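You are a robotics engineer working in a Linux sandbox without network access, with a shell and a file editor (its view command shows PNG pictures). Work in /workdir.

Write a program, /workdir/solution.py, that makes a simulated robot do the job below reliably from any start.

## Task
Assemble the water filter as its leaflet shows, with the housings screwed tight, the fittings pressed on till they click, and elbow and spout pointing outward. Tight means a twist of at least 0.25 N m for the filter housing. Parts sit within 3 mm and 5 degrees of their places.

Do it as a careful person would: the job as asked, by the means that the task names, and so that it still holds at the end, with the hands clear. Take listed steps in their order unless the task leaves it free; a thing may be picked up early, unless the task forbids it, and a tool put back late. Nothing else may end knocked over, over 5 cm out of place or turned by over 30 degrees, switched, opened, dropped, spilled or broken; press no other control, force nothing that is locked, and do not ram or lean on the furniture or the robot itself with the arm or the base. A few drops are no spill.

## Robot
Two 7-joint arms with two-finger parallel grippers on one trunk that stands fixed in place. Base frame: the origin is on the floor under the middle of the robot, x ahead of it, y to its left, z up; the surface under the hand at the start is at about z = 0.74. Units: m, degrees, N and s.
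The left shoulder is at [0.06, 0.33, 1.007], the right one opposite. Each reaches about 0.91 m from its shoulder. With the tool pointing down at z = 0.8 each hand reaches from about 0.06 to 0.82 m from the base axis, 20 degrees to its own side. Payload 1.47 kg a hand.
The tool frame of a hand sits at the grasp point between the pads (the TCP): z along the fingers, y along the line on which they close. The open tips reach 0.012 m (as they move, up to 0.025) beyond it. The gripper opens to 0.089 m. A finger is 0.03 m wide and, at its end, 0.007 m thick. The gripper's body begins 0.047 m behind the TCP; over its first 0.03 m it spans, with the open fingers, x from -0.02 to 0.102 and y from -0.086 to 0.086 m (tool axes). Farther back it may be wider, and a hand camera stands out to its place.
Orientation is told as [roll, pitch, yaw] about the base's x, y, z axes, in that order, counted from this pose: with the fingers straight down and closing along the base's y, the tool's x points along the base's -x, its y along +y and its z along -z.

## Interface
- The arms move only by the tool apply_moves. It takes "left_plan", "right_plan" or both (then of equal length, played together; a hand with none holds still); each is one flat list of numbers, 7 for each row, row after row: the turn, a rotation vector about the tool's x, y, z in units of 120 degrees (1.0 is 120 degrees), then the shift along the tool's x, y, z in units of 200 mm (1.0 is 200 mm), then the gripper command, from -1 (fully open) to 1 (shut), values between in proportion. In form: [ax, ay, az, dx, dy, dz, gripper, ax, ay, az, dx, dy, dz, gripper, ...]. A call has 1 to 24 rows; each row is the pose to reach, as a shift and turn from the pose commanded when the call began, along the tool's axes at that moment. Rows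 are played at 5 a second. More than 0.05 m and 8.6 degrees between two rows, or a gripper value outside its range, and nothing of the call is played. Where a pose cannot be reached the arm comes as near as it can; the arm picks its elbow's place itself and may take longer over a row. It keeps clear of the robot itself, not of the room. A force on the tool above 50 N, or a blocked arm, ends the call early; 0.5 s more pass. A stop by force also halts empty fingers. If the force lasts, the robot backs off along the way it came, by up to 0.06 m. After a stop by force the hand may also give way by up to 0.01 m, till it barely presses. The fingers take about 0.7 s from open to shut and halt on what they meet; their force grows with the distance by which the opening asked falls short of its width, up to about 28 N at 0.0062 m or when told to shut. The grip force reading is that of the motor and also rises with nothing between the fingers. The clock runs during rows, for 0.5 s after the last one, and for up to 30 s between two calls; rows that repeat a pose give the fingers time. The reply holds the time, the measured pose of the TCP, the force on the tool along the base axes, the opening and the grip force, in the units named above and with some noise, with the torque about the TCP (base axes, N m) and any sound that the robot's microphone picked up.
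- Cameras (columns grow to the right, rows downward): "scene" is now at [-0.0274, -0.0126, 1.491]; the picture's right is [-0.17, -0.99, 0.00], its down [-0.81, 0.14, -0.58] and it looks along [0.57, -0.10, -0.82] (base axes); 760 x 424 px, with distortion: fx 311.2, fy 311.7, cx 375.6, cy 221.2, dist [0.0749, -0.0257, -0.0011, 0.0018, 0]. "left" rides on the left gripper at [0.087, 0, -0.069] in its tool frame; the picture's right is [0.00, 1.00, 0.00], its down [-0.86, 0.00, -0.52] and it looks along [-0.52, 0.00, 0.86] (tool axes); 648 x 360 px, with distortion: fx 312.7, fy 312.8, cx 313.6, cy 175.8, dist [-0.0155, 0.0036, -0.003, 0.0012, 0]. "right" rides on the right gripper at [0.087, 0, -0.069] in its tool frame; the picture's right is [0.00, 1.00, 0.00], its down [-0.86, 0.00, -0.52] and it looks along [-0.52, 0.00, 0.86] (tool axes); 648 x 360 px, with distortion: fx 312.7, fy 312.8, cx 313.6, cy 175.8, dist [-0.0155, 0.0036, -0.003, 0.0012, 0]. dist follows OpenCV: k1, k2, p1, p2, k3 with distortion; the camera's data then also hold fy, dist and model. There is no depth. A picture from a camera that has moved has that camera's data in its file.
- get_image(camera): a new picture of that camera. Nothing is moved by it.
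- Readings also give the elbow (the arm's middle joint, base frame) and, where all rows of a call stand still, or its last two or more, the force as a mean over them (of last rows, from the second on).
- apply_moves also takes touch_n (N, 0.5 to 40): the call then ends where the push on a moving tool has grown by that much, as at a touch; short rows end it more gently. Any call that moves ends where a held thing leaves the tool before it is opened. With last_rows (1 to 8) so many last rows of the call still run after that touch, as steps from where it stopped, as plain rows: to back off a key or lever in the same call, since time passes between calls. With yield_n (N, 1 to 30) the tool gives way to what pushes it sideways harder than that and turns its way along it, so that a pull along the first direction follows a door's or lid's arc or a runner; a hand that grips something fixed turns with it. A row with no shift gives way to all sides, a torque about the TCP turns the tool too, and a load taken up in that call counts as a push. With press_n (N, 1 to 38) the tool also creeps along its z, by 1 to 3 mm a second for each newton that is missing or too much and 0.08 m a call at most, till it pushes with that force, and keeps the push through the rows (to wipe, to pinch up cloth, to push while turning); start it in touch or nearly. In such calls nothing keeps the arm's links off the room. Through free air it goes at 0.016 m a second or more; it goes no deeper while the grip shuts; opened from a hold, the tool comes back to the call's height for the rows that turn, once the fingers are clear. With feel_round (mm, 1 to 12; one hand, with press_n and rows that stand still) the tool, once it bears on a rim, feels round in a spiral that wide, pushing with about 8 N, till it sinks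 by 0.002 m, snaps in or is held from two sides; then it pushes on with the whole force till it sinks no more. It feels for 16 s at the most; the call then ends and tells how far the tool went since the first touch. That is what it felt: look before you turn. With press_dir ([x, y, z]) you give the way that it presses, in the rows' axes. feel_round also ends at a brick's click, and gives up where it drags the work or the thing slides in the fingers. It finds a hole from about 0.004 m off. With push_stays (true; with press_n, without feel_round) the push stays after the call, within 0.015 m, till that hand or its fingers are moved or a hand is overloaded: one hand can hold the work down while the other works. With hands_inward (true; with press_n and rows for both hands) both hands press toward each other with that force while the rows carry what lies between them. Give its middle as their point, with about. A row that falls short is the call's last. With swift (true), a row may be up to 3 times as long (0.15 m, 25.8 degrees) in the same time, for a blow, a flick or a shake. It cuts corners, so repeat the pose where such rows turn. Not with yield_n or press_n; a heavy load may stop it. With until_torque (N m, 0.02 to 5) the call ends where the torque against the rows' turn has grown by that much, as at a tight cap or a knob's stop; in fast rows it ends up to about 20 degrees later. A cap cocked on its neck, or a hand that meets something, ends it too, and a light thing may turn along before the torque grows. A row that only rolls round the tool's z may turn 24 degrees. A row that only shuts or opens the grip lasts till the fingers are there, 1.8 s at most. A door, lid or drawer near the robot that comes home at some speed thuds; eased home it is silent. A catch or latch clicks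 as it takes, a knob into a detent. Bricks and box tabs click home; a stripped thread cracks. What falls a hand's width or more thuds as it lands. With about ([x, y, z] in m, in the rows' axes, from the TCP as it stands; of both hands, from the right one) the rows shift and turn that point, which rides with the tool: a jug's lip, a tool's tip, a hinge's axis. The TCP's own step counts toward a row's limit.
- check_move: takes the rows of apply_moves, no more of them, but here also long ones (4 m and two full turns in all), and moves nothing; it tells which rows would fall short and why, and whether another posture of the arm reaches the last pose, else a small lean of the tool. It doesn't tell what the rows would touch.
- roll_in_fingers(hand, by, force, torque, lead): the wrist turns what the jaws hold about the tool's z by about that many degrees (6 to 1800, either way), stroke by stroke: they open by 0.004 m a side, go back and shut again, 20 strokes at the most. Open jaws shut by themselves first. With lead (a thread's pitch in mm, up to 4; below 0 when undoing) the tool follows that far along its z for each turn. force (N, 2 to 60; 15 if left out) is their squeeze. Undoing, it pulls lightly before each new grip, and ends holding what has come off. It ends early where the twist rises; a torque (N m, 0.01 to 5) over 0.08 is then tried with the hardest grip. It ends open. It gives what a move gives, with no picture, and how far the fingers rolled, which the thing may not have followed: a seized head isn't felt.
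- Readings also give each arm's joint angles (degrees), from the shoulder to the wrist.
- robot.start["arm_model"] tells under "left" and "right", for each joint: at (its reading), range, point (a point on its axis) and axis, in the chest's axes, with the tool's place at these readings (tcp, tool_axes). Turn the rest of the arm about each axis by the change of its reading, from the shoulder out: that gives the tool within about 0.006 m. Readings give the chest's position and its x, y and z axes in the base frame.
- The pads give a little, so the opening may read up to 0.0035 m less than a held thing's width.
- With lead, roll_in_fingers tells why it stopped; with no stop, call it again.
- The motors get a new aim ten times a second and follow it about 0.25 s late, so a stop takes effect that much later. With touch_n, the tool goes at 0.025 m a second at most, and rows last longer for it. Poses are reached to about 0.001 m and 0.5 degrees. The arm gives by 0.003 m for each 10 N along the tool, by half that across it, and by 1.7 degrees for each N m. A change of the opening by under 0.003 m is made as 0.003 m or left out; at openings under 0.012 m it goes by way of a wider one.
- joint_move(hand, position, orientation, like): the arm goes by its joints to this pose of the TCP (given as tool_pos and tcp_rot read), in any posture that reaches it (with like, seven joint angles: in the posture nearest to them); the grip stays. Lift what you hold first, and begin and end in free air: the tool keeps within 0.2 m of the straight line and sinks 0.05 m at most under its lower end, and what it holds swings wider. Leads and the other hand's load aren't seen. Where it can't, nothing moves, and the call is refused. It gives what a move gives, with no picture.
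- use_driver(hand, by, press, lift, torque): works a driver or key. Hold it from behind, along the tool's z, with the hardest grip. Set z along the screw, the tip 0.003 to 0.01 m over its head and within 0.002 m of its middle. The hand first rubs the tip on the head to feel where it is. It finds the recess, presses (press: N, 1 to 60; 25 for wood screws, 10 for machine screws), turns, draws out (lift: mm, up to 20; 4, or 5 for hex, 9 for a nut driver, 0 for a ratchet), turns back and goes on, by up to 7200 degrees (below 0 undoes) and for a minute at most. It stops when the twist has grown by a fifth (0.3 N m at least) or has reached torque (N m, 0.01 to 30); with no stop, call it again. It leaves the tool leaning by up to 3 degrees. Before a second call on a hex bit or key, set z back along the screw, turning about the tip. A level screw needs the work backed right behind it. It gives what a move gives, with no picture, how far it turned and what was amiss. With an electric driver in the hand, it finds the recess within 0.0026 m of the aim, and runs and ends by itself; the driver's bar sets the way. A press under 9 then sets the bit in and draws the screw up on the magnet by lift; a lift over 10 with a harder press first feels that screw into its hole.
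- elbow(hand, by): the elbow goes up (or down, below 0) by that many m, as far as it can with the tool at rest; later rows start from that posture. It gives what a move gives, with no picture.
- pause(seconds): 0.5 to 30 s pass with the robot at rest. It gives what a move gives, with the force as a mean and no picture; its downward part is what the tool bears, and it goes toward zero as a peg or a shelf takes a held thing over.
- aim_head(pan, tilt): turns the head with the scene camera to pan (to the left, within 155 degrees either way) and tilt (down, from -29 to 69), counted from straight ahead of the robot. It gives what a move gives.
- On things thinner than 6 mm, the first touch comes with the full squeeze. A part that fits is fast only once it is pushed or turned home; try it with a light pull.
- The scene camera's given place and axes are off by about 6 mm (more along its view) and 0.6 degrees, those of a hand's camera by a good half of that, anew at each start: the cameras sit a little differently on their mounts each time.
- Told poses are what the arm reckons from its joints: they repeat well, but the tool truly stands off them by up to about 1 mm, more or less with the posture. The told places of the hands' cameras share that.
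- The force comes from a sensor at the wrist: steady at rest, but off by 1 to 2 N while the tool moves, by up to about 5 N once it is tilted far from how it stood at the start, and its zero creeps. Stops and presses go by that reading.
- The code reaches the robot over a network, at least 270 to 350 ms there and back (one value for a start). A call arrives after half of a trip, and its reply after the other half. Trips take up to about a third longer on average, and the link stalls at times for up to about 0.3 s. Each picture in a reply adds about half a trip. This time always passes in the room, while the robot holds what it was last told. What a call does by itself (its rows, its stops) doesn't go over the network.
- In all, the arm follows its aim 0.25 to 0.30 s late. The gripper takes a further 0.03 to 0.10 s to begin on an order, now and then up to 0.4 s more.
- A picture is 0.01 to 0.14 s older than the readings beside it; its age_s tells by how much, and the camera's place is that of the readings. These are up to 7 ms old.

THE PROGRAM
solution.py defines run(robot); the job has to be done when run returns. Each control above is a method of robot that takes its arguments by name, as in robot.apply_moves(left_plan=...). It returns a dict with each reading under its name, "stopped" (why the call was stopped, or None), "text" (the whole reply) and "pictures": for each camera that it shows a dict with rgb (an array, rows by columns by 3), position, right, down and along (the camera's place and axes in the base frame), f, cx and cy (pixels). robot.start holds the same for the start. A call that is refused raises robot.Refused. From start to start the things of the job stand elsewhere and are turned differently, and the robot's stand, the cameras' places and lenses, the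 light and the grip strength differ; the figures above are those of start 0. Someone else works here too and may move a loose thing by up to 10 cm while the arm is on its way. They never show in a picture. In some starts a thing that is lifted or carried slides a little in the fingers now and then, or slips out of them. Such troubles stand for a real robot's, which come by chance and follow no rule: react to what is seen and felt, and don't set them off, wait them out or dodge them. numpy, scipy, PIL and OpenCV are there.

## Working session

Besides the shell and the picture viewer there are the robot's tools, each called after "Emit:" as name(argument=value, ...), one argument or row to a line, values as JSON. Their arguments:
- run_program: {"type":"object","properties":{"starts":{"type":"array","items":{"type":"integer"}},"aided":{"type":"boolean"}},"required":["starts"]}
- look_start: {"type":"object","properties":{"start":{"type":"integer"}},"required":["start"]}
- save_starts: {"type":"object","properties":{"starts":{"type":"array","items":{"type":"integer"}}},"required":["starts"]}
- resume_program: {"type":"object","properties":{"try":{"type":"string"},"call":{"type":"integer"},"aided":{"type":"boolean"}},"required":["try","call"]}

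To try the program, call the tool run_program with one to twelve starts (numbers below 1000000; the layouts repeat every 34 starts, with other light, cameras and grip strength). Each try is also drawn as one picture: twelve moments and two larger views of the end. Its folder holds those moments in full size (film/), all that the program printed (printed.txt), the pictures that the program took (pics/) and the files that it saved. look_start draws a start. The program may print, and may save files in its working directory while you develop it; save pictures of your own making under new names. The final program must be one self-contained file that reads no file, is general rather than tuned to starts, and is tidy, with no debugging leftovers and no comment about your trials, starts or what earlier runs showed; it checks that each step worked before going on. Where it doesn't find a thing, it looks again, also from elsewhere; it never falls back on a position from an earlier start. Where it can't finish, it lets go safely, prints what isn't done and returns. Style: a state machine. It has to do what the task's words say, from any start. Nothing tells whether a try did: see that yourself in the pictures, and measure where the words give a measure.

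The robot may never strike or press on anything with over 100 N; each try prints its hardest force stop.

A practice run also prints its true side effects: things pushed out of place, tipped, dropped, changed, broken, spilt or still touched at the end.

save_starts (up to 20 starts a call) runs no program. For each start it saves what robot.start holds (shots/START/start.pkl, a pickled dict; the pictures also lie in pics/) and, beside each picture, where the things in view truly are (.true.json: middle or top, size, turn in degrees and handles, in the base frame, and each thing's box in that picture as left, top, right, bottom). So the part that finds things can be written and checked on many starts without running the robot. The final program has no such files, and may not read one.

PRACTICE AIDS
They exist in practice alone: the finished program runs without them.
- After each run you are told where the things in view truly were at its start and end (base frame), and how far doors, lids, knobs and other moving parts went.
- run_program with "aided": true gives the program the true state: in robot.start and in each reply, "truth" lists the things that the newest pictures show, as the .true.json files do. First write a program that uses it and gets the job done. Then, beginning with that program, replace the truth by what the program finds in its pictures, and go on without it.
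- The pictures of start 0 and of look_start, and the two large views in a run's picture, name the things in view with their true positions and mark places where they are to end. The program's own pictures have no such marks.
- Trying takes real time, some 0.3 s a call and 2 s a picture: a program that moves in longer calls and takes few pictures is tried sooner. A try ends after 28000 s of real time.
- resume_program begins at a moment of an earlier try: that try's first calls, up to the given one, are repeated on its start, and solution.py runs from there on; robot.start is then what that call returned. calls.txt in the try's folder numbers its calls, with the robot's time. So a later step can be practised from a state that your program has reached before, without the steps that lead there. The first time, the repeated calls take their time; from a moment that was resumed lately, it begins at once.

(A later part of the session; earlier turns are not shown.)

```bash
cd /workdir && tail -50 runs/025_start88/trace.txt | cut -c1-220; grep -n "While in" -B3 runs/025_start88/trace.txt | cut -c1-200
```

```text
     confirm elbow True sup 0.69 match 0.31 [-0.8 -1.1  0.5] [ 0.  -0.2 -0.5] truth-est [-0.7  0.1 -0.5] tilt 0/0
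  1542 s call 731 snap 209 decide 
     cpu 29 s
== right spout step 15 cost 8.5 lean 29/30 w12 at [ 644.4 -343.1  836.2] tilt 1
  1542 s call 731 snap 210 reach 
     route room 35 2
     confirm spout True sup 0.45 match 0.76 [-0.3  0.9 -0. ] [-0.1 -0.2  0.5] 
  1580 s call 737 snap 211 grasp 
  1592 s call 741 snap 212 carry  w 12.0
     route room 35 2
     ! 742 joint_move {'hand': 'right'} ['heard: thud', 'stopped (right hand): the held thing left the tool']
While in 'carry': the held thing left the tool
  1594 s call 742 snap 213 recover 
  1596 s call 743 snap 214 decide 
  1596 s call 743 snap 215 hunt missing ['spout board', 'spout']
     find spout board True [ 654.1 -301.3  757. ] sup 0.00 match 0.00 
     find spout False [ 853 -114  747  853 -114  747  853 -114  747] sup 0.24 match 0.12 
     cpu 9 s
  1612 s call 752 snap 216 decide 
  1612 s call 752 snap 217 hunt missing ['spout']
     find spout True [ 853.4 -114.4  751.5] sup 0.56 match 0.51 
  1636 s call 761 snap 218 decide 
     cpu 11 s
  1636 s call 761 snap 219 decide 
  1636 s call 761 snap 220 hunt missing ['spout board', 'spout']
     route room 35 3
     find spout board True [ 653.8 -302.3  757. ] sup 0.00 match 0.11 
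     find spout False [ 848 -115  766  840 -116  774  853 -112  749] sup 0.18 match 0.07 
     cpu 8 s
  1669 s call 772 snap 221 decide 
  1669 s call 772 snap 222 hunt missing ['spout']
     find spout True [ 849.4 -114.5  763.6] sup 0.50 match 0.44 
  1701 s call 781 snap 223 decide 
     cpu 13 s
  1701 s call 781 snap 224 decide 
  1701 s call 781 snap 225 hunt missing ['spout board', 'spout']
     find spout board True [ 653.4 -301.8  757. ] sup 0.00 match 0.00 
     find spout False [1006  518  759  849 -107  759  853 -114  749  852 -114  754] sup 0.54 match 0.44 
  1730 s call 790 snap 226 decide 
  1730 s call 790 snap 227 hunt missing ['spout']
     find spout False [1006  518  759  849 -107  759  853 -114  749  852 -114  754] sup 0.54 match 0.44 
  1730 s call 790 snap 228 decide 
  1730 s call 790 snap 229 hunt missing ['spout']
     find spout True [ 853.2 -116.1  749.5] sup 0.48 match 0.35 
  1762 s call 799 snap 230 decide 
     cpu 12 s
  1762 s call 799 snap 231 give_up missing []
  1762 s call 799 snap 232 finish 
Not done: spout (stage 7)
VERDICT (elbow yaw 179) ['T1146/0.65', 'T1088/0.65', 'T1090/0.50', 'give_up']
132-     route room 35 2
133-     confirm plug True sup 0.79 match 0.98 [0.5 0.4 0. ] [-0.  0. -0.] truth-est [ 0.2 -1.4 -0. ] tilt 0/0
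134-   392 s call 198 snap 53 grasp 
135:While in 'grasp': the fingers closed to 0 mm on the plug
--
138-== left plug step 7 cost 2.2 lean 0/0 w16 at [535.8  88.4 755. ] tilt 0
139-   405 s call 204 snap 56 reach 
140-     confirm plug False sup 0.05 match -1.00 [0. 0. 0.] [0. 0. 0.] truth-est [-47.8 -58.4  -1. ] tilt 40/0
141:While in 'reach': things near the plug are not where they were
--
401-  1282 s call 604 snap 161 carry  w 27.6
402-     route room 35 3
403-     ! 608 apply_moves {'touch_n': 10} ['stopped in row 4 (left hand): the force on the tool changed by as much as was asked']
404:While in 'carry': the left hand met something on its way
--
410-  1301 s call 612 snap 166 align 
411-     held sup 0.82 0.99 SLID [-3.8  0.2 -0.3] [  0.1 -11.   -0.1] truth-est [-0.2 -3.9  1.4] tilt 0/11 log 616
412-     base sup 0.73 [-0.6  1.2 -1. ] [0.11, 0.39, 0.15] truth-est [ 0.4 -1.2  0. ] tilt 0/0
413:While in 'align': the knob has shifted in the fingers
--
506-  1592 s call 741 snap 212 carry  w 12.0
507-     route room 35 2
508-     ! 742 joint_move {'hand': 'right'} ['heard: thud', 'stopped (right hand): the held thing left the tool']
509:While in 'carry': the held thing left the tool
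```

View /workdir/runs/025_start88/film.png

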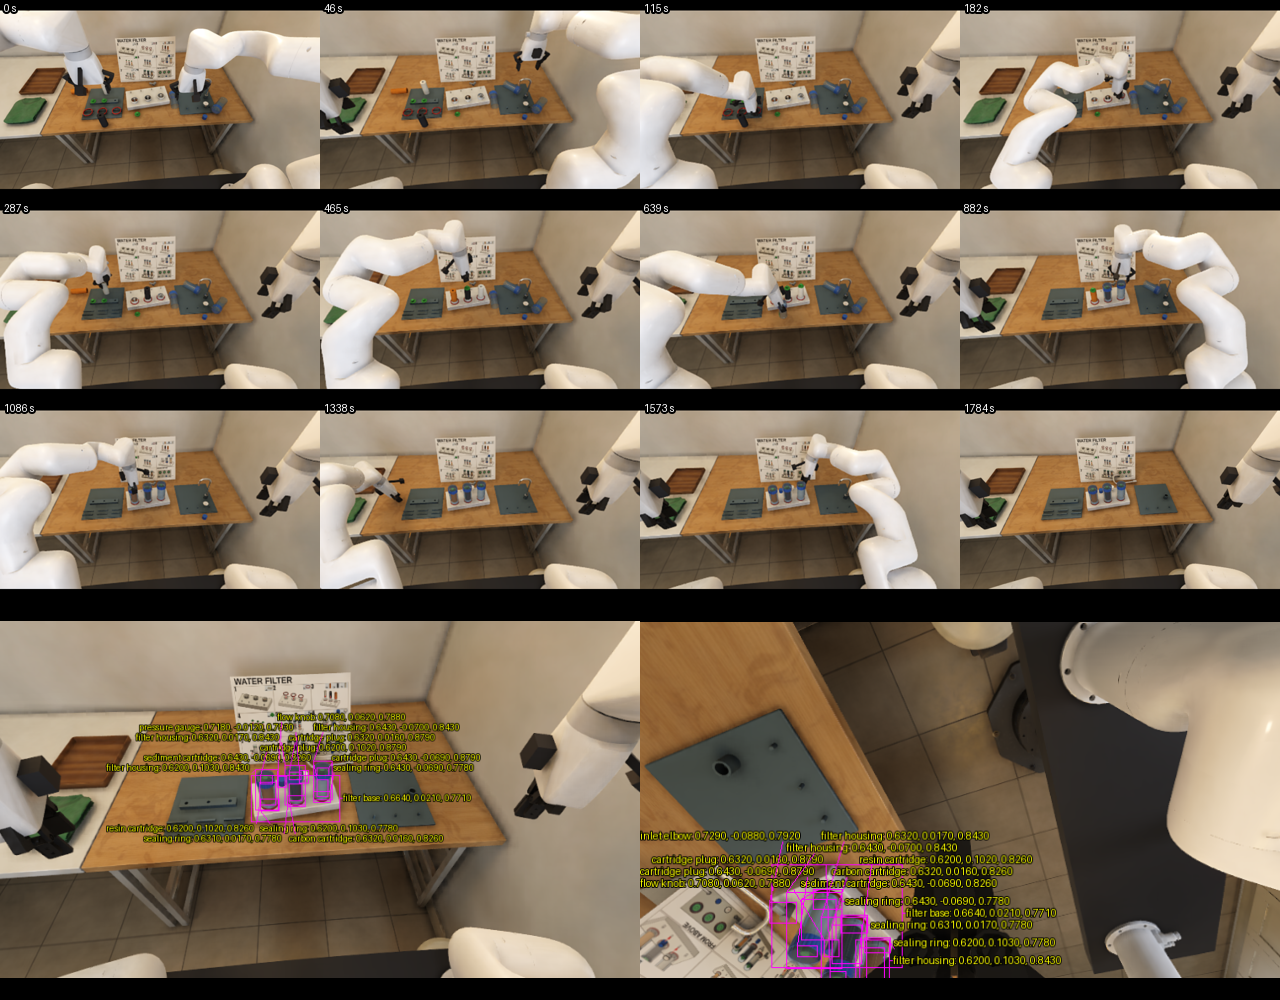

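```bash
cd /workdir && grep -nE "^==|While in|^     ! |confirm|find|held sup|base sup" runs/025_start83/trace.txt | grep -B7 -A3 "While in" | cut -c1-190 | head -170
```

```text
120:     held sup 0.80 0.66  [-0.1  0.1 -0.1] [ 0.  -0.3  0. ] truth-est [ 0.6  1.5 -0.3] tilt 1/0 log 188
121:     base sup 0.56 [-0.  -0.1  0.2] [0.02, 0.28, -0.03] truth-est [-0.1  0.9  0. ] tilt 0/0
123:     ! 191 apply_moves {'touch_n': 4} ['stopped in row 22 (right hand): the force on the tool changed by as much as was asked']
126:     base sup 0.58 [ 0.1  0.2 -0. ] [-0.02, 0.21, 0.03] truth-est [-0.2  0.7  0. ] tilt 0/0
127:     confirm resin True sup 0.79 match 0.58 [-0.2  0.4 -0.7] [0.2 0.3 0. ] truth-est [0.3 0.9 0.7] tilt 0/0
129:== right plug step 6 cost 3.8 lean 13/15 w16 at [336.7 166.7 753.3] tilt 2
132:     ! 197 apply_moves {'touch_n': 10} ['stopped in row 2 (right hand): the force on the tool changed by as much as was asked']
133:While in 'reach': the right hand met something on its way
136:== right plug step 6 cost 3.9 lean 13/15 w16 at [336.7 166.7 753.3] tilt 2
139:     ! 200 apply_moves {'touch_n': 10} ['stopped in row 2 (right hand): the force on the tool changed by as much as was asked']
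140:While in 'reach': the right hand met something on its way
143:== right plug step 6 cost 4.1 lean 13/15 w16 at [336.7 166.7 753.3] tilt 2
146:     ! 203 apply_moves {'touch_n': 10} ['stopped in row 2 (right hand): the force on the tool changed by as much as was asked']
147:While in 'reach': the right hand met something on its way
150:== right plug step 6 cost 4.1 lean 13/15 w16 at [336.7 166.7 753.3] tilt 2
153:     ! 206 apply_moves {'touch_n': 10} ['stopped in row 8 (right hand): the force on the tool changed by as much as was asked']
154:While in 'reach': the right hand met something on its way
157:== left plug step 6 cost 3.5 lean 39/0 w16 at [465.4 195.9 761. ] tilt 39
159:     confirm plug True sup 0.70 match 0.98 [-0.5 -1.   0. ] [-0.  -0.1 -0.9] truth-est [0.1 0.1 1. ] tilt 40/39
164:     held sup 0.67 0.73  [ 0.4 -0.5  0.4] [ 0.   0.1 -0. ] truth-est [0.2 0.2 0.7] tilt 1/0 log 222
165:     base sup 0.22 [-3.   6.6 -0.3] [0.19, -0.01, -1.19] truth-est [-5.2 16.7  0. ] tilt 0/0
166:While in 'align': the base is not where it was
170:== left plug ASIDE [605. 150. 748.] tilt 0 cost 0.0 lean -/0 w16 at [531.8 -32.2 914.3] tilt 0
174:     held sup 0.68 0.76 SLID [ 0.4 -0.1  0.9] [ 0.1  5.7 -0. ] truth-est [-0.7 -0.2  1. ] tilt 1/6 log 228
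175:     held sup 0.75 0.78  [ 0.  -0.4  0.1] [ 0.   0.2 -0. ] truth-est [-0.  -0.1  0.8] tilt 5/0 log 231
--
194:     held sup 0.70 0.71  [-0.3  0.2  0.1] [ 0.   0.2 -0. ] truth-est [-0.2  2.1  0.7] tilt 1/0 log 263
195:     base sup 0.65 [ 0.1 -0.1 -0.2] [0.02, 0.06, 0.0] truth-est [0.1 1.2 0. ] tilt 0/0
197:     ! 266 apply_moves {'touch_n': 4} ['stopped in row 13 (right hand): the force on the tool changed by as much as was asked']
200:     base sup 0.67 [-0.   0.2 -0.3] [-0.0, 0.04, 0.04] truth-est [0.1 1.  0. ] tilt 0/0
201:     confirm plug True sup 0.85 match 0.56 [ 0.5 -0.4  0. ] [-0.1 -0.4  0. ] truth-est [-0.8  0.9 -0. ] tilt 0/0
203:== left plug step 7 cost 2.0 lean 0/0 w16 at [605.4 149.2 763. ] tilt 0
205:     confirm plug True sup 0.62 match 0.98 [-0.1  0.1  0. ] [-0.  0. -0.] truth-est [ 0.6 -0.2  0. ] tilt 0/0
207:While in 'grasp': the fingers closed to 0 mm on the plug
210:== left plug step 7 cost 1.9 lean 0/0 w16 at [605.4 149.2 763. ] tilt 0
212:     confirm plug False sup 0.04 match -1.00 [0. 0. 0.] [-0. -0. -0.] truth-est [-23.4  78.8   0. ] tilt 126/0
213:While in 'reach': things near the plug are not where they were
217:     find plug True [582.3 228.3 764.2] sup 0.33 match 0.55 truth-est [-0.3 -0.3 -1.2] tilt 126/127
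219:== left plug step 7 cost 2.0 lean 0/0 w16 at [610.6 267.9 763. ] tilt 0
221:     confirm plug True sup 0.59 match 0.99 [-0.6  0.   0. ] [ 0.  0. -0.] truth-est [ 1.  -0.9  0. ] tilt 0/0
--
267:     held sup 0.79 0.78  [0.4 0.1 0.3] [-0.  0.  0.] truth-est [-1.1  0.7 -0.2] tilt 6/0 log 362
268:     base sup 0.54 [-0.1  0.2 -0.5] [-0.11, 0.11, -0.08] truth-est [0.1 0.6 0. ] tilt 0/0
270:     ! 365 apply_moves {'touch_n': 4} ['stopped in row 13 (right hand): the force on the tool changed by as much as was asked']
273:     base sup 0.59 [-0.4 -0.  -0.3] [-0.09, 0.04, 0.07] truth-est [0.4 0.7 0. ] tilt 0/0
274:     confirm plug True sup 0.65 match 0.93 [ 0.2  0.1 -0.2] [-1.6 -1.3  0. ] truth-est [0.6 1.1 0.2] tilt 0/2
276:== right housing step 9 cost 6.9 lean 44/45 w52 at [ 368.4 -241.7  768.1] tilt 89
279:     confirm housing False sup 0.24 match 0.12 [0. 0. 0.] [ 0. -0.  0.] truth-est [-19.4   8.7  -0.1] tilt 90/89
280:While in 'reach': things near the housing are not where they were
285:     find housing True [ 349.7 -231.   769.6] sup 0.30 match 0.37 truth-est [-0.7 -2.  -1.6] tilt 90/91
287:== right housing step 9 cost 5.5 lean 29/60 w56 at [ 587.7 -428.2  775. ] tilt 89
290:     confirm housing True sup 0.57 match 0.91 [ 0.5 -0.2  0.1] [ 0.1 -0.1 -0.2] truth-est [1.8 1.3 0.9] tilt 90/88
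295:     held sup 0.69 0.70  [-0.1  0.3 -0.8] [-0.1  0.3  0.2] truth-est [0.4 0.9 2. ] tilt 2/1 log 402
297:     held sup 0.68 0.73  [ 0.   0.4 -0.7] [-0.   0.4  0.1] truth-est [-0.4  0.9  2.6] tilt 1/0 log 407
298:     base sup 0.70 [ 1.  -0.2  0.2] [-0.08, -0.07, 0.22] truth-est [-0.8  0.8  0. ] tilt 0/0
300:     ! 410 apply_moves {'touch_n': 4} ['stopped in row 13 (right hand): the force on the tool changed by as much as was asked']
301:     ! 411 apply_moves {'press_n': 10, 'feel_round': 4} ['the right tool went since the first touch: [-0.0012, -0.0005, -0.0076]', 'stopped in row 4 (right hand): it sank and bears again
305:     base sup 0.76 [-0.7  0.2  0.3] [0.12, -0.18, -0.12] truth-est [-0.5  0.2  0. ] tilt 0/0
306:     confirm housing True sup 0.70 match 0.02 [ 3.4 -4.1 -2.8] [-0.3 -0.4 -0. ] truth-est [-4.2  3.9  2.8] tilt 0/0
307:While in 'check': the housing is not seen where it was put
311:     find housing True [527.  -17.5 839.9] sup 0.39 match 0.58 truth-est [-1.   0.5  9.1] tilt 0/179
314:== right housing ASIDE [ 645.  -272.   767.8] tilt 90 cost 5.6 lean 45/45 w52 at [527.  -17.5 839.9] tilt 179
316:     confirm housing True sup 0.51 match 0.40 [-1.  -1.  -0.1] [-0.1 -0.4 -0. ] truth-est [0.1 1.5 9.2] tilt 0/179
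320:     ! 435 apply_moves {'touch_n': 10} ['stopped in row 5 (right hand): the force on the tool changed by as much as was asked']
321:While in 'carry': the right hand met something on its way
325:== right housing ASIDE [ 605.  -492.   775.8] tilt 90 cost 1.8 lean -/45 w52 at [525.9 -18.5 839.8] tilt 179
329:     held sup 0.39 0.48 0.31 0.33 0.39 0.28 0.25 0.24 SLID [6.2 0.4 0.3] [ 0.  -5.5  0. ] truth-est [  0.7 -12.3  -3.4] tilt 90/95 log 443
330:     held sup 0.51 0.50  [ 0.4  0.  -0.1] [ 0. -0. -0.] truth-est [ -0.2 -12.1  -3.7] tilt 95/90 log 446
332:     ! 449 apply_moves {'touch_n': 4} ['stopped in row 10 (right hand): the force on the tool changed by as much as was asked']
334:     ! 451 apply_moves {} ['the right wrist leant on something, up to 24 N', 'stopped in row 4 (right hand): the arm was blocked']
335:While in 'release': the arm was blocked
337:     ! 452 pause {'seconds': 1.5} ['the right wrist leant on something, up to 11 N']
338:     ! 453 apply_moves {} ['the right wrist leant on something, up to 29 N']
340:== right housing step 9 cost 5.3 lean 45/45 w56 at [ 605.  -430.   775.9] tilt 90
342:     ! 454 apply_moves {} ['the right wrist leant on something, up to 30 N']
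344:     ! 455 apply_moves {'touch_n': 10} ['the right wrist leant on something, up to 22 N']
345:     confirm housing False sup 0.15 match -0.72 [0. 0. 0.] [-0.  0.  0.] truth-est [-38.  -13.    0.1] tilt 90/90
346:While in 'reach': things near the housing are not where they were
350:     find housing True [ 565.8 -440.5  778.1] sup 0.28 match 0.39 truth-est [ 1.2 -2.5 -2.1] tilt 90/92
353:== right housing step 9 cost 7.1 lean 46/45 w52 at [ 349.7 -231.   769.6] tilt 91
356:     confirm housing True sup 0.62 match 0.66 [-0.  -0.4  1.5] [-0.7  0.4 -0.6] truth-est [-0.6 -1.6 -3.1] tilt 90/90
```

```bash
cd /workdir && cat > dev/stats.py <<'EOF'
import glob,re,sys,collections
rows=[]
for f in sorted(glob.glob('/workdir/runs/0%s_start*/trace.txt'%(sys.argv[1] if len(sys.argv)>1 else '2[0-9]'))):
    cur=None
    for l in open(f):
        m=re.match(r'== (\w+) (\w+) (step \d+|\S+) cost ([\d.]+) lean (\d+)/(\d+)',l)
        if m:
            cur=dict(f=f.split('/')[-2],arm=m[1],kind=m[2],step=m[3].startswith('step') and 'None' not in m[3],cost=float(m[4]),l0=int(m[5]),l1=int(m[6]),mis=[]);rows.append(cur)
        elif l.startswith('While in') and cur: cur['mis'].append(l.strip()[9:])
tab=collections.defaultdict(lambda:[0,collections.Counter()])
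for r in rows:
    k=(r['kind'] if r['kind'] not in('resin','carbon','sediment') else 'cart',r['step'],0 if r['l1']<22 else 30 if r['l1']<38 else 45)
    tab[k][0]+=1
    for m in r['mis'][:1]:
        if 'things near' not in m: tab[k][1][m.replace(r['kind'],'X').replace('left hand','hand').replace('right hand','hand')[:48]]+=1
for k in sorted(tab): print(k,tab[k][0],dict(tab[k][1]))
EOF
python dev/stats.py
```

```text
('cart', True, 0) 67 {"'check': the X is not seen where it was put": 1}
('cart', True, 30) 1 {}
('cart', True, 45) 6 {}
('elbow', True, 0) 20 {"'carry': the force on the tool passed its limit ": 1}
('elbow', True, 45) 1 {}
('gauge', True, 0) 25 {}
('gauge', True, 30) 2 {}
('housing', True, 0) 31 {"'check': the X is not seen where it was put": 2, "'align': the X met something over its seat": 9}
('housing', True, 30) 9 {"'check': the X is not seen where it was put": 1}
('housing', True, 45) 64 {"'align': the X has shifted in the fingers": 2, "'insert': the arm was blocked (forearm on someth": 1, "'check': the X is not seen where it was put": 5, "'insert': the X stops -7 mm over its place": 1, "'align': the X met something over its seat": 3, "'align': the base is not where it was": 1}
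('knob', True, 0) 24 {"'check': the elbow is not seen where it was put": 1}
('knob', True, 30) 3 {"'carry': the hand met something on its way": 1}
('plug', True, 0) 79 {"'check': the X is not seen where it was put": 1, "'grasp': the held thing left the tool": 4, "'reach': the hand met something on its way": 5, "'grasp': the fingers closed to 0 mm on the X": 3, "'align': the base is not where it was": 1, "'reach': the held thing left the tool": 1}
('plug', True, 30) 9 {"'check': the X is not seen where it was put": 2, "'reach': the hand met something on its way": 1}
('plug', True, 45) 3 {}
('ring', True, 0) 127 {"'check': the X is not seen where it was put": 28, "'carry': the held thing left the tool": 1}
('ring', True, 30) 14 {"'check': the X is not seen where it was put": 10, "'align': the X has shifted in the fingers": 1, "'hook': the X stops 28 mm over its place": 1}
('spout', True, 0) 21 {"'insert': the X stops 14 mm over its place": 1, "'insert': the X stops 7 mm over its place": 1, "'insert': the X stops 4 mm over its place": 1}
('spout', True, 30) 2 {"'carry': the held thing left the tool": 1}
```

```bash
cd /workdir && cat dev/lg.py dev/wrap.py; sed -n 126,158p runs/025_start83/trace.txt | cut -c1-200
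```

```text
# helpers to look into a run's dev.pkl
exec(open('/workdir/dev/load.py').read())
_w=open('/workdir/dev/wrap.py').read()
exec(_w[:_w.index('def _patch')])
class FakeRobot:
    class Refused(Exception): pass
    def __init__(s,start): s.start=start
def rundir(r): return sorted(glob.glob('/workdir/runs/*%s*'%r))[-1]
def getrun(r): return pickle.load(open(rundir(r)+'/dev.pkl','rb'))
def callmap(D):
    out=[];c=0
    for i,(n,kw,q) in enumerate(D['log']):
        if isinstance(q,dict) and n!='start': c+=1
        out.append(c)
    return out
def show(D,a,b,side=None):
    last="right"
    cm=callmap(D)
    for i,(n,kw,q) in enumerate(D['log']):
        if a<=cm[i]<=b:
            if not isinstance(q,dict): print(cm[i],n,'REFUSED',q); continue
            s=side or kw.get('hand') or kw.get('camera') or ('left' if 'left_plan' in kw else 'right' if 'right_plan' in kw else last); last=s
            if n=='get_image': print(cm[i],'image log',i); continue
            rows=np.reshape(kw[s+'_plan'],(-1,7)) if s+'_plan' in kw else None
            print(cm[i],n[:5],'%.0fs'%q['time_s'],s[0],'' if rows is None else '%dr d%s g%.2f'%(len(rows),rows[-1,3:6]*200,rows[-1,6]),{k:v for k,v in kw.items() if k in('touch_n','press_n','until_torque')} or '',np.array(q[s+'_tool_pos'])*1000,np.array(q[s+'_tcp_rot']),'F',np.array(q[s+'_contact_force']),'w%.1f gf%.0f'%(1000*q[s+'_grip_width'],q[s+'_grasp_force']),(q.get('stopped') or '')[-30:])
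def pic(D,i):
    p=list(D['log'][i][2]['pictures'].values())[0]; return cv2.imdecode(p['rgb'],1)
def picat(D,c):
    cm=callmap(D); return [i for i in range(len(cm)) if cm[i]>=c and D['log'][i][0]=='get_image'][0]
def job_at(D,k,views=False):
    return unsnap(D['snaps'][k][3],FakeRobot(D['log'][0][2]),D['log'] if views else None)
def view_at(D,job,i):
    side,p=list(D['log'][i][2]['pictures'].items())[0]; p=dict(p,rgb=cv2.imdecode(p['rgb'],1)); arm=[a for a in job.arms if a.side==side][0]
    q=D['log'][i-1][2]; v=View(arm.camera,p,1000*q[side+'_grip_width']); v.weigh_colours(); return v


# ======== development wrapper (not part of the final program) ========
import pickle, time, io, os, sys, traceback, base64, zlib
np.set_printoptions(precision=1, suppress=True, linewidth=200)
DEV = dict(calls=0, t=0.0, log=[], snaps=[], pics=0, truth=None, notes=[])
T0 = time.time()
class Spy:
    def __init__(s, robot): s.r = robot; s.start = robot.start; s.Refused = robot.Refused; s.note('start', {}, robot.start)
    def note(s, n, kw, r):
        DEV['t'] = r.get('time_s', DEV['t'])
        if r.get('truth') is not None and n == 'get_image': DEV['truth'] = r['truth']
        q = dict(r)
        if q.get('pictures'): q['pictures'] = {k: dict(p, rgb=cv2.imencode('.png', np.ascontiguousarray(p['rgb']), [cv2.IMWRITE_PNG_COMPRESSION, 1])[1]) for k, p in q['pictures'].items() if k != 'scene'}
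        DEV['log'].append((n, kw, q))
        extra = [l[:150] for l in r.get('text', '').split('\n') if n not in ('get_image', 'start') and not l.startswith(('left_', 'right_', 'chest', 'head', 'time', 'left joints', 'right joints', 'stops so', 'truth', 'hardest'))]
        if extra: print('     !', DEV['calls'], n, {k: v for k, v in kw.items() if 'plan' not in k and k not in ('like', 'position', 'orientation', 'press_dir')}, [e.split('; the commanded')[0] for e in extra])
    def __getattr__(s, n):
        f = getattr(s.r, n)
        def g(**kw):
            try: r = f(**kw)
            except s.Refused as e:
                DEV['log'].append((n, kw, str(e))); print('     ! REFUSED', n, e); raise
            DEV['calls'] += 1; s.note(n, kw, r); return r
        return g
class _P(pickle.Pickler):
    def persistent_id(s, o):
        if isinstance(o, Spy): return ('robot',)
        if isinstance(o, View): return ('view', o.number, o.side, o.opening, o.camera, o.nudge)
        if isinstance(o, Step): return ('step', STEPS.index(o))
        if isinstance(o, Body): return None
        if isinstance(o, np.ndarray) and o.size > 200:
            for k, v in SKINS.items():
                if o is v: return ('skin', k)
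            if o.shape == (360, 648): return ('none',)
        if isinstance(o, list):
            for k, v in SHAPES.items():
                if o is v: return ('shape', k)
        if isinstance(o, type) and o.__module__ == Job.__module__ and o.__name__ in globals(): return ('class', o.__name__)
def snap(job):
    b = io.BytesIO(); _P(b, 2).dump(job); return b.getvalue()
def unsnap(data, robot, log=None):
    class U(pickle.Unpickler):
        def persistent_load(s, p):
            if p[0] == 'robot': return robot
            if p[0] == 'view': return ('VIEW',) + tuple(p[1:])
            if p[0] == 'step': return STEPS[p[1]]
            if p[0] == 'skin': return SKINS[p[1]]
            if p[0] == 'shape': return SHAPES[p[1]]
            if p[0] == 'class': return globals()[p[1]]
    job = U(io.BytesIO(data)).load()
    pics = job.lenses
    for arm in job.arms: arm.camera.maps = Camera(dict(pics[arm.side], rgb=np.zeros((360, 648, 3), np.uint8))).maps
    views, job.views = job.views, []
    if log is not None:
        for _, number, side, opening, camera, *nudge in views:
            p = dict(log[number][2]['pictures'][side]); p['rgb'] = cv2.imdecode(p['rgb'], 1)
            v = View(camera, p, opening); v.number, v.side, v.nudge = number, side, (nudge or [np.eye(4)])[0]
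            if camera.wood is not None: v.weigh_colours()
            job.views.append(v)
    return job
def _patch(owner, name):
    def deco(w):
        old = getattr(owner, name) if owner else globals()[name]
        @functools.wraps(old)
        def new(*a, **k): return w(old, *a, **k)
        setattr(owner, name, new) if owner else globals().__setitem__(name, new)
    return deco
@_patch(Arm, 'look')
def _(old, arm):
    v = old(arm); v.number, v.side = len(DEV['log']) - 1, arm.side; return v
def _state(name):
    @_patch(Job, name)
    def _(old, job):
        DEV['snaps'].append((name, DEV['calls'], len(DEV['log']), snap(job))); t = time.process_time()
        a, k = job.arm, job.task
        if name in ('reach', 'carry') and (name == 'reach' or k.plan.pick is None):
            print('== %s %s %s cost %.1f lean %s/%.0f w%.0f at %s tilt %.0f' % (k.arm.side, k.body.kind, 'step %d' % STEPS.index(k.step) if k.step else 'ASIDE %s tilt %.0f' % (k.goal[:3, 3], tilt(k.goal)), k.plan.cost,
                  '%.0f' % (180 - tilt(k.plan.pick.tool)) if k.plan.pick else '-', 180 - tilt(k.plan.place.tool), k.plan.grasp.width, k.body.centre, tilt(k.body.pose)))
        extra = ''
        if name == 'decide' and job.scene.all_of('base') and job.open_steps() and job.open_steps()[0].stage > globals().get('LAST_STAGE', 9): return job.finish
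        if name == 'decide' and (DEV['t'] > globals().get('CAP', 2600) or time.time() - T0 > globals().get('REAL_CAP', 3300)): DEV['notes'].append('CAP'); return job.finish
        if name == 'decide' and 'ON_DECIDE' in globals(): ON_DECIDE(job)
        if name == 'withdraw': extra = 'turned %.0f' % job.screwing.turned; DEV['notes'].append('T%.0f/%.2f' % (job.screwing.turned, a.torque[2]))
        if name in ('lay_down', 'give_up'): DEV['notes'].append(name)
        if name in ('press', 'release'): extra = 'height %.1f F %s' % (job.height(), a.force - job.idle_force)
        if name in ('carry', 'release'): extra += ' w %.1f' % a.width
        if name in ('hunt', 'give_up'): extra = 'missing %s' % job.scene.missing()
        print('%6.0f s call %d snap %d %s %s' % (DEV['t'], DEV['calls'], len(DEV['snaps']) - 1, name, extra))
        try: return old(job)
        finally:
            if time.process_time() - t > 6: print('     cpu %.0f s' % (time.process_time() - t))
for _n in 'survey hunt decide replan reach grasp carry align insert press release tamp check straddle stroke tighten withdraw recover lay_down give_up finish'.split(): _state(_n)
LAST = dict(support=0, match=0)
@_patch(None, 'fit_edges')
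def _(old, body, *a, **k):
    before, c = body.pose, body.centre; s = old(body, *a, **k); LAST.setdefault('all', []).append(s); LAST.update(support=s, before=before, after=body.pose, shift=body.centre - c); return s
@_patch(None, 'sighting')
def _(old, *a, **k):
    o = old(*a, **k); LAST['match'] = o.match; return o
def _true(body):
    names = {'base': 'base', 'knob': 'knob', 'gauge': 'gauge'}
    c = [t for t in DEV['truth'] or [] if body.kind in t['name'] and 'centre' in t and not (body.kind != 'plug' and 'plug' in t['name'])]
    if not c: return ''
    t = min(c, key=lambda t: norm(1000 * np.array(t['centre']) - body.centre))
    return 'truth-est %s tilt %s/%.0f' % (1000 * np.array(t['centre']) - body.centre, t['tilt'], tilt(body.pose))
@_patch(Scene, 'confirm')
def _(old, scene, body, view, *a):
    LAST['all'] = []; before, c = body.pose, body.centre; r = old(scene, body, view, *a)
    print('     confirm', body.kind, r, 'sup %.2f match %.2f' % (max(LAST['all']), LAST['match']), body.centre - c, rotation_vector(body.pose @ inverse(before)), _true(body)); return r
@_patch(Scene, 'sight_base')
def _(old, scene, view, seat, *but):
    LAST['support'] = -1; r = old(scene, view, seat, *but)
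    if LAST['support'] < 0: print('     base not in view'); return r
    print('     base sup %.2f' % LAST['support'], ((LAST['after'] - LAST['before']) @ seat)[:3, 3], np.round(rotation_vector(LAST['after'] @ inverse(LAST['before'])), 2).tolist(), _true(scene.base)); return r
@_patch(Scene, 'sight_held')
def _(old, scene, view, tool, in_hand):
    LAST['all'] = []; r = old(scene, view, tool, in_hand); m = scene.held.middle
    print('     held sup', ' '.join('%.2f' % x for x in LAST['all']), 'SLID' if r[1] else '', *(['NONE'] if r[0] is None else [point_of(r[0], m) - point_of(in_hand, m), rotation_vector(r[0] @ inverse(in_hand)), _true(scene.held.at(tool @ r[0]))]), 'log', view.number); return r
@_patch(Scene, 'find')
def _(old, scene, kind, views):
    r = old(scene, kind, views)
    if not r or DEV['snaps'][-1][0] != 'survey': print('     find', kind, r, scene.bodies[-1].centre if r else np.ravel(scene.hints[kind]).astype(int), 'sup %.2f match %.2f' % (LAST['support'], LAST['match']), _true(scene.bodies[-1]) if r else '')
    return r
@_patch(Arm, 'follow')
def _(old, arm, poses, **o):
    p = arm.pose; r = old(arm, poses, **o)
    if 'until_torque' in o or 'press_n' in o or DEV['snaps'][-1][0] == 'tighten': print('     %s' % {k: v for k, v in o.items() if k != 'press_dir'}, 'turned %.0f' % (90 - heading(arm.pose @ inverse(p) @ turn(Z, 90))), 'moved', arm.pose[:3, 3] - p[:3, 3], 'F', arm.force, 'Tz %.2f' % arm.torque[2], 'w %.1f' % arm.width)
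    return r
@_patch(Planner, 'route')
def _(old, planner, goal, spheres, room, loaded):
    r = old(planner, goal, spheres, room, loaded)
    if r is None or len(r) > 1: print('     route room', room, None if r is None else len(r))
    return r
SEATS = {'sealing ring': [(x, 32, 778) for x in (-87, 0, 87)], 'sediment cartridge': [(-87, 32, 826)], 'carbon cartridge': [(0, 32, 826)], 'resin cartridge': [(87, 32, 826)],
         'cartridge plug': [(x, 32, 879) for x in (-87, 0, 87)], 'filter housing': [(x, 32, 843) for x in (-87, 0, 87)], 'pressure gauge': [(-40, -50, 793)], 'flow knob': [(35, -50, 788)], 'inlet elbow': [(-117, -50, 792)]}
def verdict(truth):
    base = [t for t in truth or [] if t['name'] == 'filter base']
    if not base: return 'no truth'
    B = shift(*(1000 * np.array(base[0]['centre'][:2])), 0) @ turn(Z, base[0]['yaw']); out = []
    for name, seats in SEATS.items():
        P = [(point_of(inverse(B), 1000 * np.array(t['centre'])), t) for t in truth if t['name'] == name]
        for s in seats:
            d, t = min(((norm(p - s), t) for p, t in P), key=lambda x: x[0], default=(999, None))
            if d > 2.6 or min(t['tilt'], 180 - t['tilt']) > 3: out.append('%s %.0f' % (name.split()[0 if 'cartridge' in name[4:] else 1], d))
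            elif 'elbow' in name: out.append('(elbow yaw %.0f)' % wrapped(t['yaw'] - base[0]['yaw'] - 180))
    return ' '.join(out)
def run(robot):
    t0 = time.time(); spy = Spy(robot); real_out, sys.stdout = sys.stdout, open('trace.txt', 'w', buffering=1); end = ''
    try:
        if 'RESUME' in globals():
            name, data = RESUME; job = unsnap(zlib.decompress(base64.b64decode(data)), spy); DEV['calls'] = RESUME_CALL
            for arm in job.arms:
                if arm.side + '_tcp_rot' in robot.start: arm.read(robot.start)
        else:
            name, job = 'survey', Job(spy)
            job.lenses = {k: {a: b for a, b in p.items() if a != 'rgb'} for k, p in robot.start['pictures'].items()}
            for v, a in zip(job.views, job.arms): v.number, v.side = 0, a.side
        if 'TWEAK' in globals(): TWEAK(job)
        job.run(getattr(job, name))
        if robot.start.get('truth') is not None and 'LAST_STAGE' not in globals():
            end = verdict(robot.get_image(camera='scene').get('truth'))
    except Exception: traceback.print_exc(file=sys.stdout); end = 'CRASH ' + traceback.format_exc()[-300:]
    finally:
        print('VERDICT', end, DEV['notes']); sys.stdout.close(); sys.stdout = real_out; lines = open('trace.txt').read().split('\n')
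        pickle.dump(DEV, open('dev.pkl', 'wb'))
        print('%d mishaps;' % sum(l.startswith('While') for l in lines), [l[:40] for l in lines if l.startswith(('Not done', 'The filter'))], end, 'real %.0f s, sim %.0f s' % (time.time() - t0, DEV['t']))
     base sup 0.58 [ 0.1  0.2 -0. ] [-0.02, 0.21, 0.03] truth-est [-0.2  0.7  0. ] tilt 0/0
     confirm resin True sup 0.79 match 0.58 [-0.2  0.4 -0.7] [0.2 0.3 0. ] truth-est [0.3 0.9 0.7] tilt 0/0
   368 s call 195 snap 52 decide 
== right plug step 6 cost 3.8 lean 13/15 w16 at [336.7 166.7 753.3] tilt 2
   368 s call 195 snap 53 reach 
     route room 35 2
     ! 197 apply_moves {'touch_n': 10} ['stopped in row 2 (right hand): the force on the tool changed by as much as was asked']
While in 'reach': the right hand met something on its way
   373 s call 197 snap 54 recover 
   376 s call 199 snap 55 decide 
== right plug step 6 cost 3.9 lean 13/15 w16 at [336.7 166.7 753.3] tilt 2
   376 s call 199 snap 56 reach 
     route room 35 2
     ! 200 apply_moves {'touch_n': 10} ['stopped in row 2 (right hand): the force on the tool changed by as much as was asked']
While in 'reach': the right hand met something on its way
   378 s call 200 snap 57 recover 
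   382 s call 202 snap 58 decide 
== right plug step 6 cost 4.1 lean 13/15 w16 at [336.7 166.7 753.3] tilt 2
   382 s call 202 snap 59 reach 
     route room 35 2
     ! 203 apply_moves {'touch_n': 10} ['stopped in row 2 (right hand): the force on the tool changed by as much as was asked']
While in 'reach': the right hand met something on its way
   384 s call 203 snap 60 recover 
   388 s call 205 snap 61 decide 
== right plug step 6 cost 4.1 lean 13/15 w16 at [336.7 166.7 753.3] tilt 2
   388 s call 205 snap 62 reach 
     route room 35 2
     ! 206 apply_moves {'touch_n': 10} ['stopped in row 8 (right hand): the force on the tool changed by as much as was asked']
While in 'reach': the right hand met something on its way
   390 s call 206 snap 63 recover 
   394 s call 208 snap 64 decide 
== left plug step 6 cost 3.5 lean 39/0 w16 at [465.4 195.9 761. ] tilt 39
   394 s call 208 snap 65 reach 
```

```bash
cd /workdir && cat src/30_kinematics.py | sed -n 1,154p; cat dev/load.py | head -70
```

```text
# --------------------------------------------------------------------------------------------
# The robot's own shape and joints
# --------------------------------------------------------------------------------------------

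FULL_OPENING = 89.0
TOOL_DOWN = frame(np.diag([-1.0, 1.0, -1.0]))
CAMERA_IN_TOOL = shift(86.7, 0, -69.6) @ turn(Y, -31.13) @ turn(Z, 90)


def tip_depth(opening):
    """How far the finger tips stand beyond the TCP: the fingers swing on links."""
    return np.sqrt(55 ** 2 - (opening / 2 - 9) ** 2) - 29.2


def balls(points, radius):
    points = np.atleast_2d(np.asarray(points, float))
    return np.c_[points, np.full(len(points), float(radius))]


def finger_balls(opening):
    """The pads of both fingers as rows of (x, y, z, radius) in the tool frame."""
    inner, tip = opening / 2, tip_depth(opening)
    across = np.linspace(-14, 14, 5)
    finger = np.vstack([balls(grid(across, [inner + 1, inner + 6], tip - np.array([1, 8, 15])), 1),
                        balls(grid(across[::2] * 0.75, [inner + 5], tip - np.array([23, 31, 39])), 5)])
    return np.vstack([finger, finger * (1, -1, 1, 1)])


def palm_balls(opening):
    """The rest of the hand, with a margin: finger links, body, camera and wrist."""
    inner, tip = opening / 2, tip_depth(opening)
    links = np.vstack([balls(grid([-6, 6], [inner + 9], [tip - 48]), 9),
                       balls([(0, inner + 16, tip - 58), (0, inner + 25, tip - 68),
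                              (0, inner + 32, tip - 80), (0, inner / 2 + 38, -88)], 10)])
    return np.vstack([links, links * (1, -1, 1, 1),
                      balls(grid([-12, 0, 12], np.linspace(-42, 42, 7), [-57]), 10),
                      balls(grid([0], [-27, 0, 27], [-80]), 25),
                      balls(grid([0], [-18, 18], [-108]), 32),
                      balls(grid([0], [-8, 8], [-140]), 38),
                      balls(grid([0], [0], [-170, -200, -230]), 40),
                      balls(grid([-46], [-8, 8], [-94, -108]), 14),
                      balls(grid([93], [-10, 10], [-82]), 20),
                      balls([(70, 0, -100), (48, 0, -114)], 16)]) + (0, 0, 0, 3)


@functools.cache
def hand_balls(opening):
    return np.vstack([finger_balls(opening), palm_balls(opening)])


def finger_body(tool, opening):
    """The fingers as they stand in their own camera's way, drawn a little too large."""
    tip = tip_depth(opening)
    return Body("fingers", tool, [slab(33, thick, tip - back, tip - front, "black", shift(y=side * (opening + thick) / 2))
                                  for thick, back, front in ((9, 17, -1.5), (12, 38, 15), (21, 75, 37)) for side in (-1, 1)])


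def placed_balls(poses, local):
    """Balls given in a frame, for each of a stack of poses of that frame."""
    centres = moved(poses, local[..., :3])
    return np.concatenate([centres, np.broadcast_to(local[..., 3:], centres.shape[:-1] + (1,))], -1)


class Chain:
    """Forward and inverse kinematics of one arm, with the elbow kept over the shoulder."""

    SOLVED = [0, 1, 3, 4, 5, 6]

    def __init__(self, start, side):
        model = start["arm_model"][side]
        chest = frame(np.transpose(start["chest axes"]), 1000 * np.array(start["chest position"]))
        self.zero = np.array(model["at"], float)
        self.limits = np.array(model["range"], float)
        self.points = moved(chest, 1000 * np.array(model["point"]))
        self.axes = unit(np.array(model["axis"]) @ chest[:3, :3].T)
        self.tool = chest @ frame(Rotation.from_matrix(np.transpose(model["tool_axes"])).as_matrix(),
                                  1000 * np.array(model["tcp"]))
        self.shoulder = self.points[0]

    def forward(self, joints):
        """Tool poses, joint points and joint axes for a stack of joint angles."""
        change = np.radians(np.atleast_2d(joints) - self.zero)
        rotation, origin = np.tile(np.eye(3), (len(change), 1, 1)), np.zeros((len(change), 3))
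        points, axes = [], []
        for point, axis, angle in zip(self.points, self.axes, change.T[:, :, None, None]):
            cross = np.cross(np.eye(3), axis)
            points.append(rotation @ point + origin)
            axes.append(rotation @ axis)
            rotation = rotation @ (np.eye(3) + np.sin(angle) * cross + (1 - np.cos(angle)) * (cross @ cross))
            origin = points[-1] - rotation @ point
        return frame(rotation, origin) @ self.tool, np.stack(points, 1), np.stack(axes, 1)

    def descend(self, goals, joints, rounds=14):
        """Damped least squares from the given joint angles; also returns the miss in mm."""
        joints = np.array(np.broadcast_to(joints, (len(goals), 7)), float)
        for _ in range(rounds + 1):
            tools, points, axes = self.forward(joints)
            miss = np.c_[goals[:, :3, 3] - tools[:, :3, 3],
                         200 * np.radians(rotation_vector(goals @ inverse(tools)))]
            slope = np.concatenate([np.cross(axes, tools[:, None, :3, 3] - points), 200 * axes], 2)
            slope = slope[:, self.SOLVED]
            step = np.linalg.solve(slope @ slope.swapaxes(1, 2) + 60 * np.eye(6), slope @ miss[..., None])[..., 0]
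            step[:, :5] *= np.minimum(1, 0.5 / np.abs(step[:, :5]).max(1, initial=1e-9))[:, None]
            joints[:, self.SOLVED] += np.degrees(step)
            joints[:, 3] = np.clip(joints[:, 3], 28, 180)
        return joints, norm(miss)

    def strain(self, joints, miss=0.0):
        """How awkward a posture is; infinite where it should not be used."""
        bend, roll, wrist, twist = joints[..., 3], *np.abs(np.moveaxis(joints[..., 4:], -1, 0))
        excess = [(62 - bend) / 10, (bend - 150) / 10, (roll - 90) / 20, (35 - wrist) / 10,
                  (twist - 145) / 12, (joints[..., 5] - 125) / 15]
        usable = ((joints > self.limits[:, 0] + 6) & (joints < self.limits[:, 1] - 6)).all(-1)
        usable &= (miss < 1) & (bend > 40) & (wrist > 12) & (roll < 140) & (np.abs(joints[..., 0]) < 110)
        return np.where(usable, np.sum(np.maximum(excess, 0) ** 2, 0), np.inf)

    def solve(self, goals):
        """The easiest posture for each of a stack of tool poses, and its strain."""
        best, strain = np.zeros((len(goals), 7)), np.full(len(goals), np.inf)
        wrist = goals[:, :3, 3] - 247 * goals[:, :3, 2] - self.shoulder
        for bend in (70, -40):
            todo = np.flatnonzero((strain > 1) & (norm(wrist) < 730) & ((bend > 0) | (goals[:, 2, 2] > -0.93)))
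            if len(todo) == 0:
                continue
            seed = np.tile([0.0, 10, 0, 110, 0, bend, 0], (len(todo), 1))
            seed[:, 0] = azimuth_of(wrist[todo]) * np.sign(self.axes[0, 2])
            tools, _, axes = self.forward(seed)
            seed[:, 6] = heading(inverse(tools) @ goals[todo]) * np.sum(axes[:, 6] * tools[:, :3, 2], 1)
            joints, miss = self.descend(goals[todo], seed)
            joints = wrapped(joints)
            found = self.strain(joints, miss)
            better = found < strain[todo]
            best[todo[better]], strain[todo[better]] = joints[better], found[better]
        return best, strain

    def bulk(self, joints):
        """Upper arm, forearm, wrist and hand as large balls, for a stack of postures."""
        tools, points, axes = self.forward(joints)
        shoulder, elbow, wrist = points[:, 0], points[:, 3], points[:, 5]
        bend = wrist + axes[:, 4] * np.sum((elbow - wrist) * axes[:, 4], 1)[:, None] * 0.7
        flange = point_of(tools, (0, 0, -247))
        runs = [(shoulder, elbow, 4, 68), (elbow, bend, 3, 62), (bend, wrist, 5, 56), (wrist, flange, 2, 58),
                (flange, point_of(tools, (30, 0, -20)), 3, 95)]
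        return np.stack([np.c_[a + (b - a) * share, np.full(len(a), radius)]
                         for a, b, count, radius in runs for share in np.linspace(0, 1, count + 1)[1:]], 1)


def looking_at(target, distance, azimuth, lean):
    """The tool pose whose camera looks at a point, leaning from the vertical toward an azimuth."""
    tool = turn(Z, azimuth) @ turn(Y, 31.13 - np.asarray(lean)) @ TOOL_DOWN
    camera = tool @ CAMERA_IN_TOOL
    return frame(origin=np.asarray(target) - point_of(camera, (0, 0, distance))) @ tool
import glob,pickle,time,os,sys
import numpy as np
np.set_printoptions(precision=1,suppress=True,linewidth=170)
for _f in sorted(glob.glob('/workdir/src/[0-9]*.py')): exec(compile(open(_f).read(),_f,'exec'))
KIND={'filter base':'base','sealing ring':'ring','sediment cartridge':'sediment','carbon cartridge':'carbon','resin cartridge':'resin','cartridge plug':'plug','filter housing':'housing','inlet elbow':'elbow','pressure gauge':'gauge','flow knob':'knob','filter spout':'spout'}
def surveys(): return sorted(glob.glob('/workdir/runs/*/survey.pkl'),key=sid)
def sid(f): return int(f.split('start')[1].split('/')[0])
def raw_survey(f):
    d=pickle.load(open(f,'rb')); s=d['start']
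    cams={k:Camera(s['pictures'][k]) for k in ('left','right')}
    views=[View(cams[k],s['pictures'][k],1000*s[k+'_grip_width']) for k in cams]
    views+=[View(cams[k],p['pictures'][k],1000*r[k+'_grip_width']) for k,r,p in d['views']]
    return s,cams,views
def prep(f):
    s,cams,views=raw_survey(f); c=f[:-4]+'_cal2.pkl'
    if not os.path.exists(c):
        for cam in cams.values(): place_mount(cam,[v for v in views if v.camera is cam])
        reconcile(views,list(cams.values())); pickle.dump(({k:v.mount for k,v in cams.items()},[v.nudge for v in views]),open(c,'wb'))
    M,N=pickle.load(open(c,'rb'))
    for k in cams: cams[k].mount=M[k]; find_wood(cams[k],[v for v in views if v.camera is cams[k]])
    for v,n in zip(views,N): v.nudge=n; v.weigh_colours()
    return s,cams,views
def truth_bodies(truth):
    out=[]
    for t in truth:
        k=KIND.get(t['name'])
        if not k: continue
        b=Body(k,np.eye(4)); R=turn(Z,t['yaw'])@turn(Y,t['tilt'] if t['tilt']>8 else 0)
        b.pose=frame(origin=1000*np.array(t['centre']))@R@frame(origin=-b.middle); b.t=t; out.append(b)
    return out
def save_img(imgs,cols,name='/workdir/view/a.png',scale=1):
    imgs=[cv2.resize(np.ascontiguousarray(i),None,fx=scale,fy=scale,interpolation=cv2.INTER_AREA if scale<1 else cv2.INTER_LINEAR) if scale!=1 else i for i in imgs]
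    h=max(i.shape[0] for i in imgs); w=max(i.shape[1] for i in imgs); rows=-(-len(imgs)//cols); M=np.zeros((rows*h,cols*w,3),np.uint8)
    for n,i in enumerate(imgs):
        if i.ndim==2: i=np.dstack([i]*3)
        M[n//cols*h:n//cols*h+i.shape[0],n%cols*w:n%cols*w+i.shape[1]]=np.clip(i,0,255)
    cv2.imwrite(name,M[:,:,::-1])
def draw(view,bodies,img=None,sc=1):
    img=cv2.resize(view.rgb,None,fx=sc,fy=sc,interpolation=cv2.INTER_CUBIC) if img is None else img
    for b in bodies:
        eye=point_of(inverse(b.pose),view.eye)
        P=moved(b.pose,np.vstack([outline(s,eye,3)[0] for s in b.solids]))
        keep=~b.hides(view.eye,P)&~view.fingers.hides(view.eye,P)
        for u in (view.project(P[keep])+0.5)*sc-0.5:
            if abs(u).max()<5000: cv2.circle(img,(int(round(u[0])),int(round(u[1]))),1 if sc>2 else 0,(255,0,255),-1)
    return img
def crops(views,centre,reach,bodies=(),n=6,size=160):
    c=[]
    for v in views:
        u=v.project(centre[None])[0]
        if v.shows(u,5) and not v.fingers.hides(v.eye,centre[None])[0]: c.append((norm(centre-v.eye),v,u))
    out=[]
    for d,v,u in sorted(c,key=lambda c:c[0])[:n]:
        k=size/(2.4*reach*312/d); M=np.array([[k,0,size/2-k*u[0]],[0,k,size/2-k*u[1]]])
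        im=cv2.warpAffine(v.rgb,M,(size,size),flags=cv2.INTER_CUBIC)
        for b in bodies:
            eye=point_of(inverse(b.pose),v.eye); P=moved(b.pose,np.vstack([outline(s,eye,b.reach/7)[0] for s in b.solids])); P=P[~b.hides(v.eye,P)]
            for w in v.project(P)*k+M[:,2]:
                if abs(w).max()<5000: cv2.circle(im,(int(round(w[0])),int(round(w[1]))),1,(255,0,255),-1)
        out.append(im)
    return out+[np.zeros((size,size,3),np.uint8)]*(n-len(out))
```

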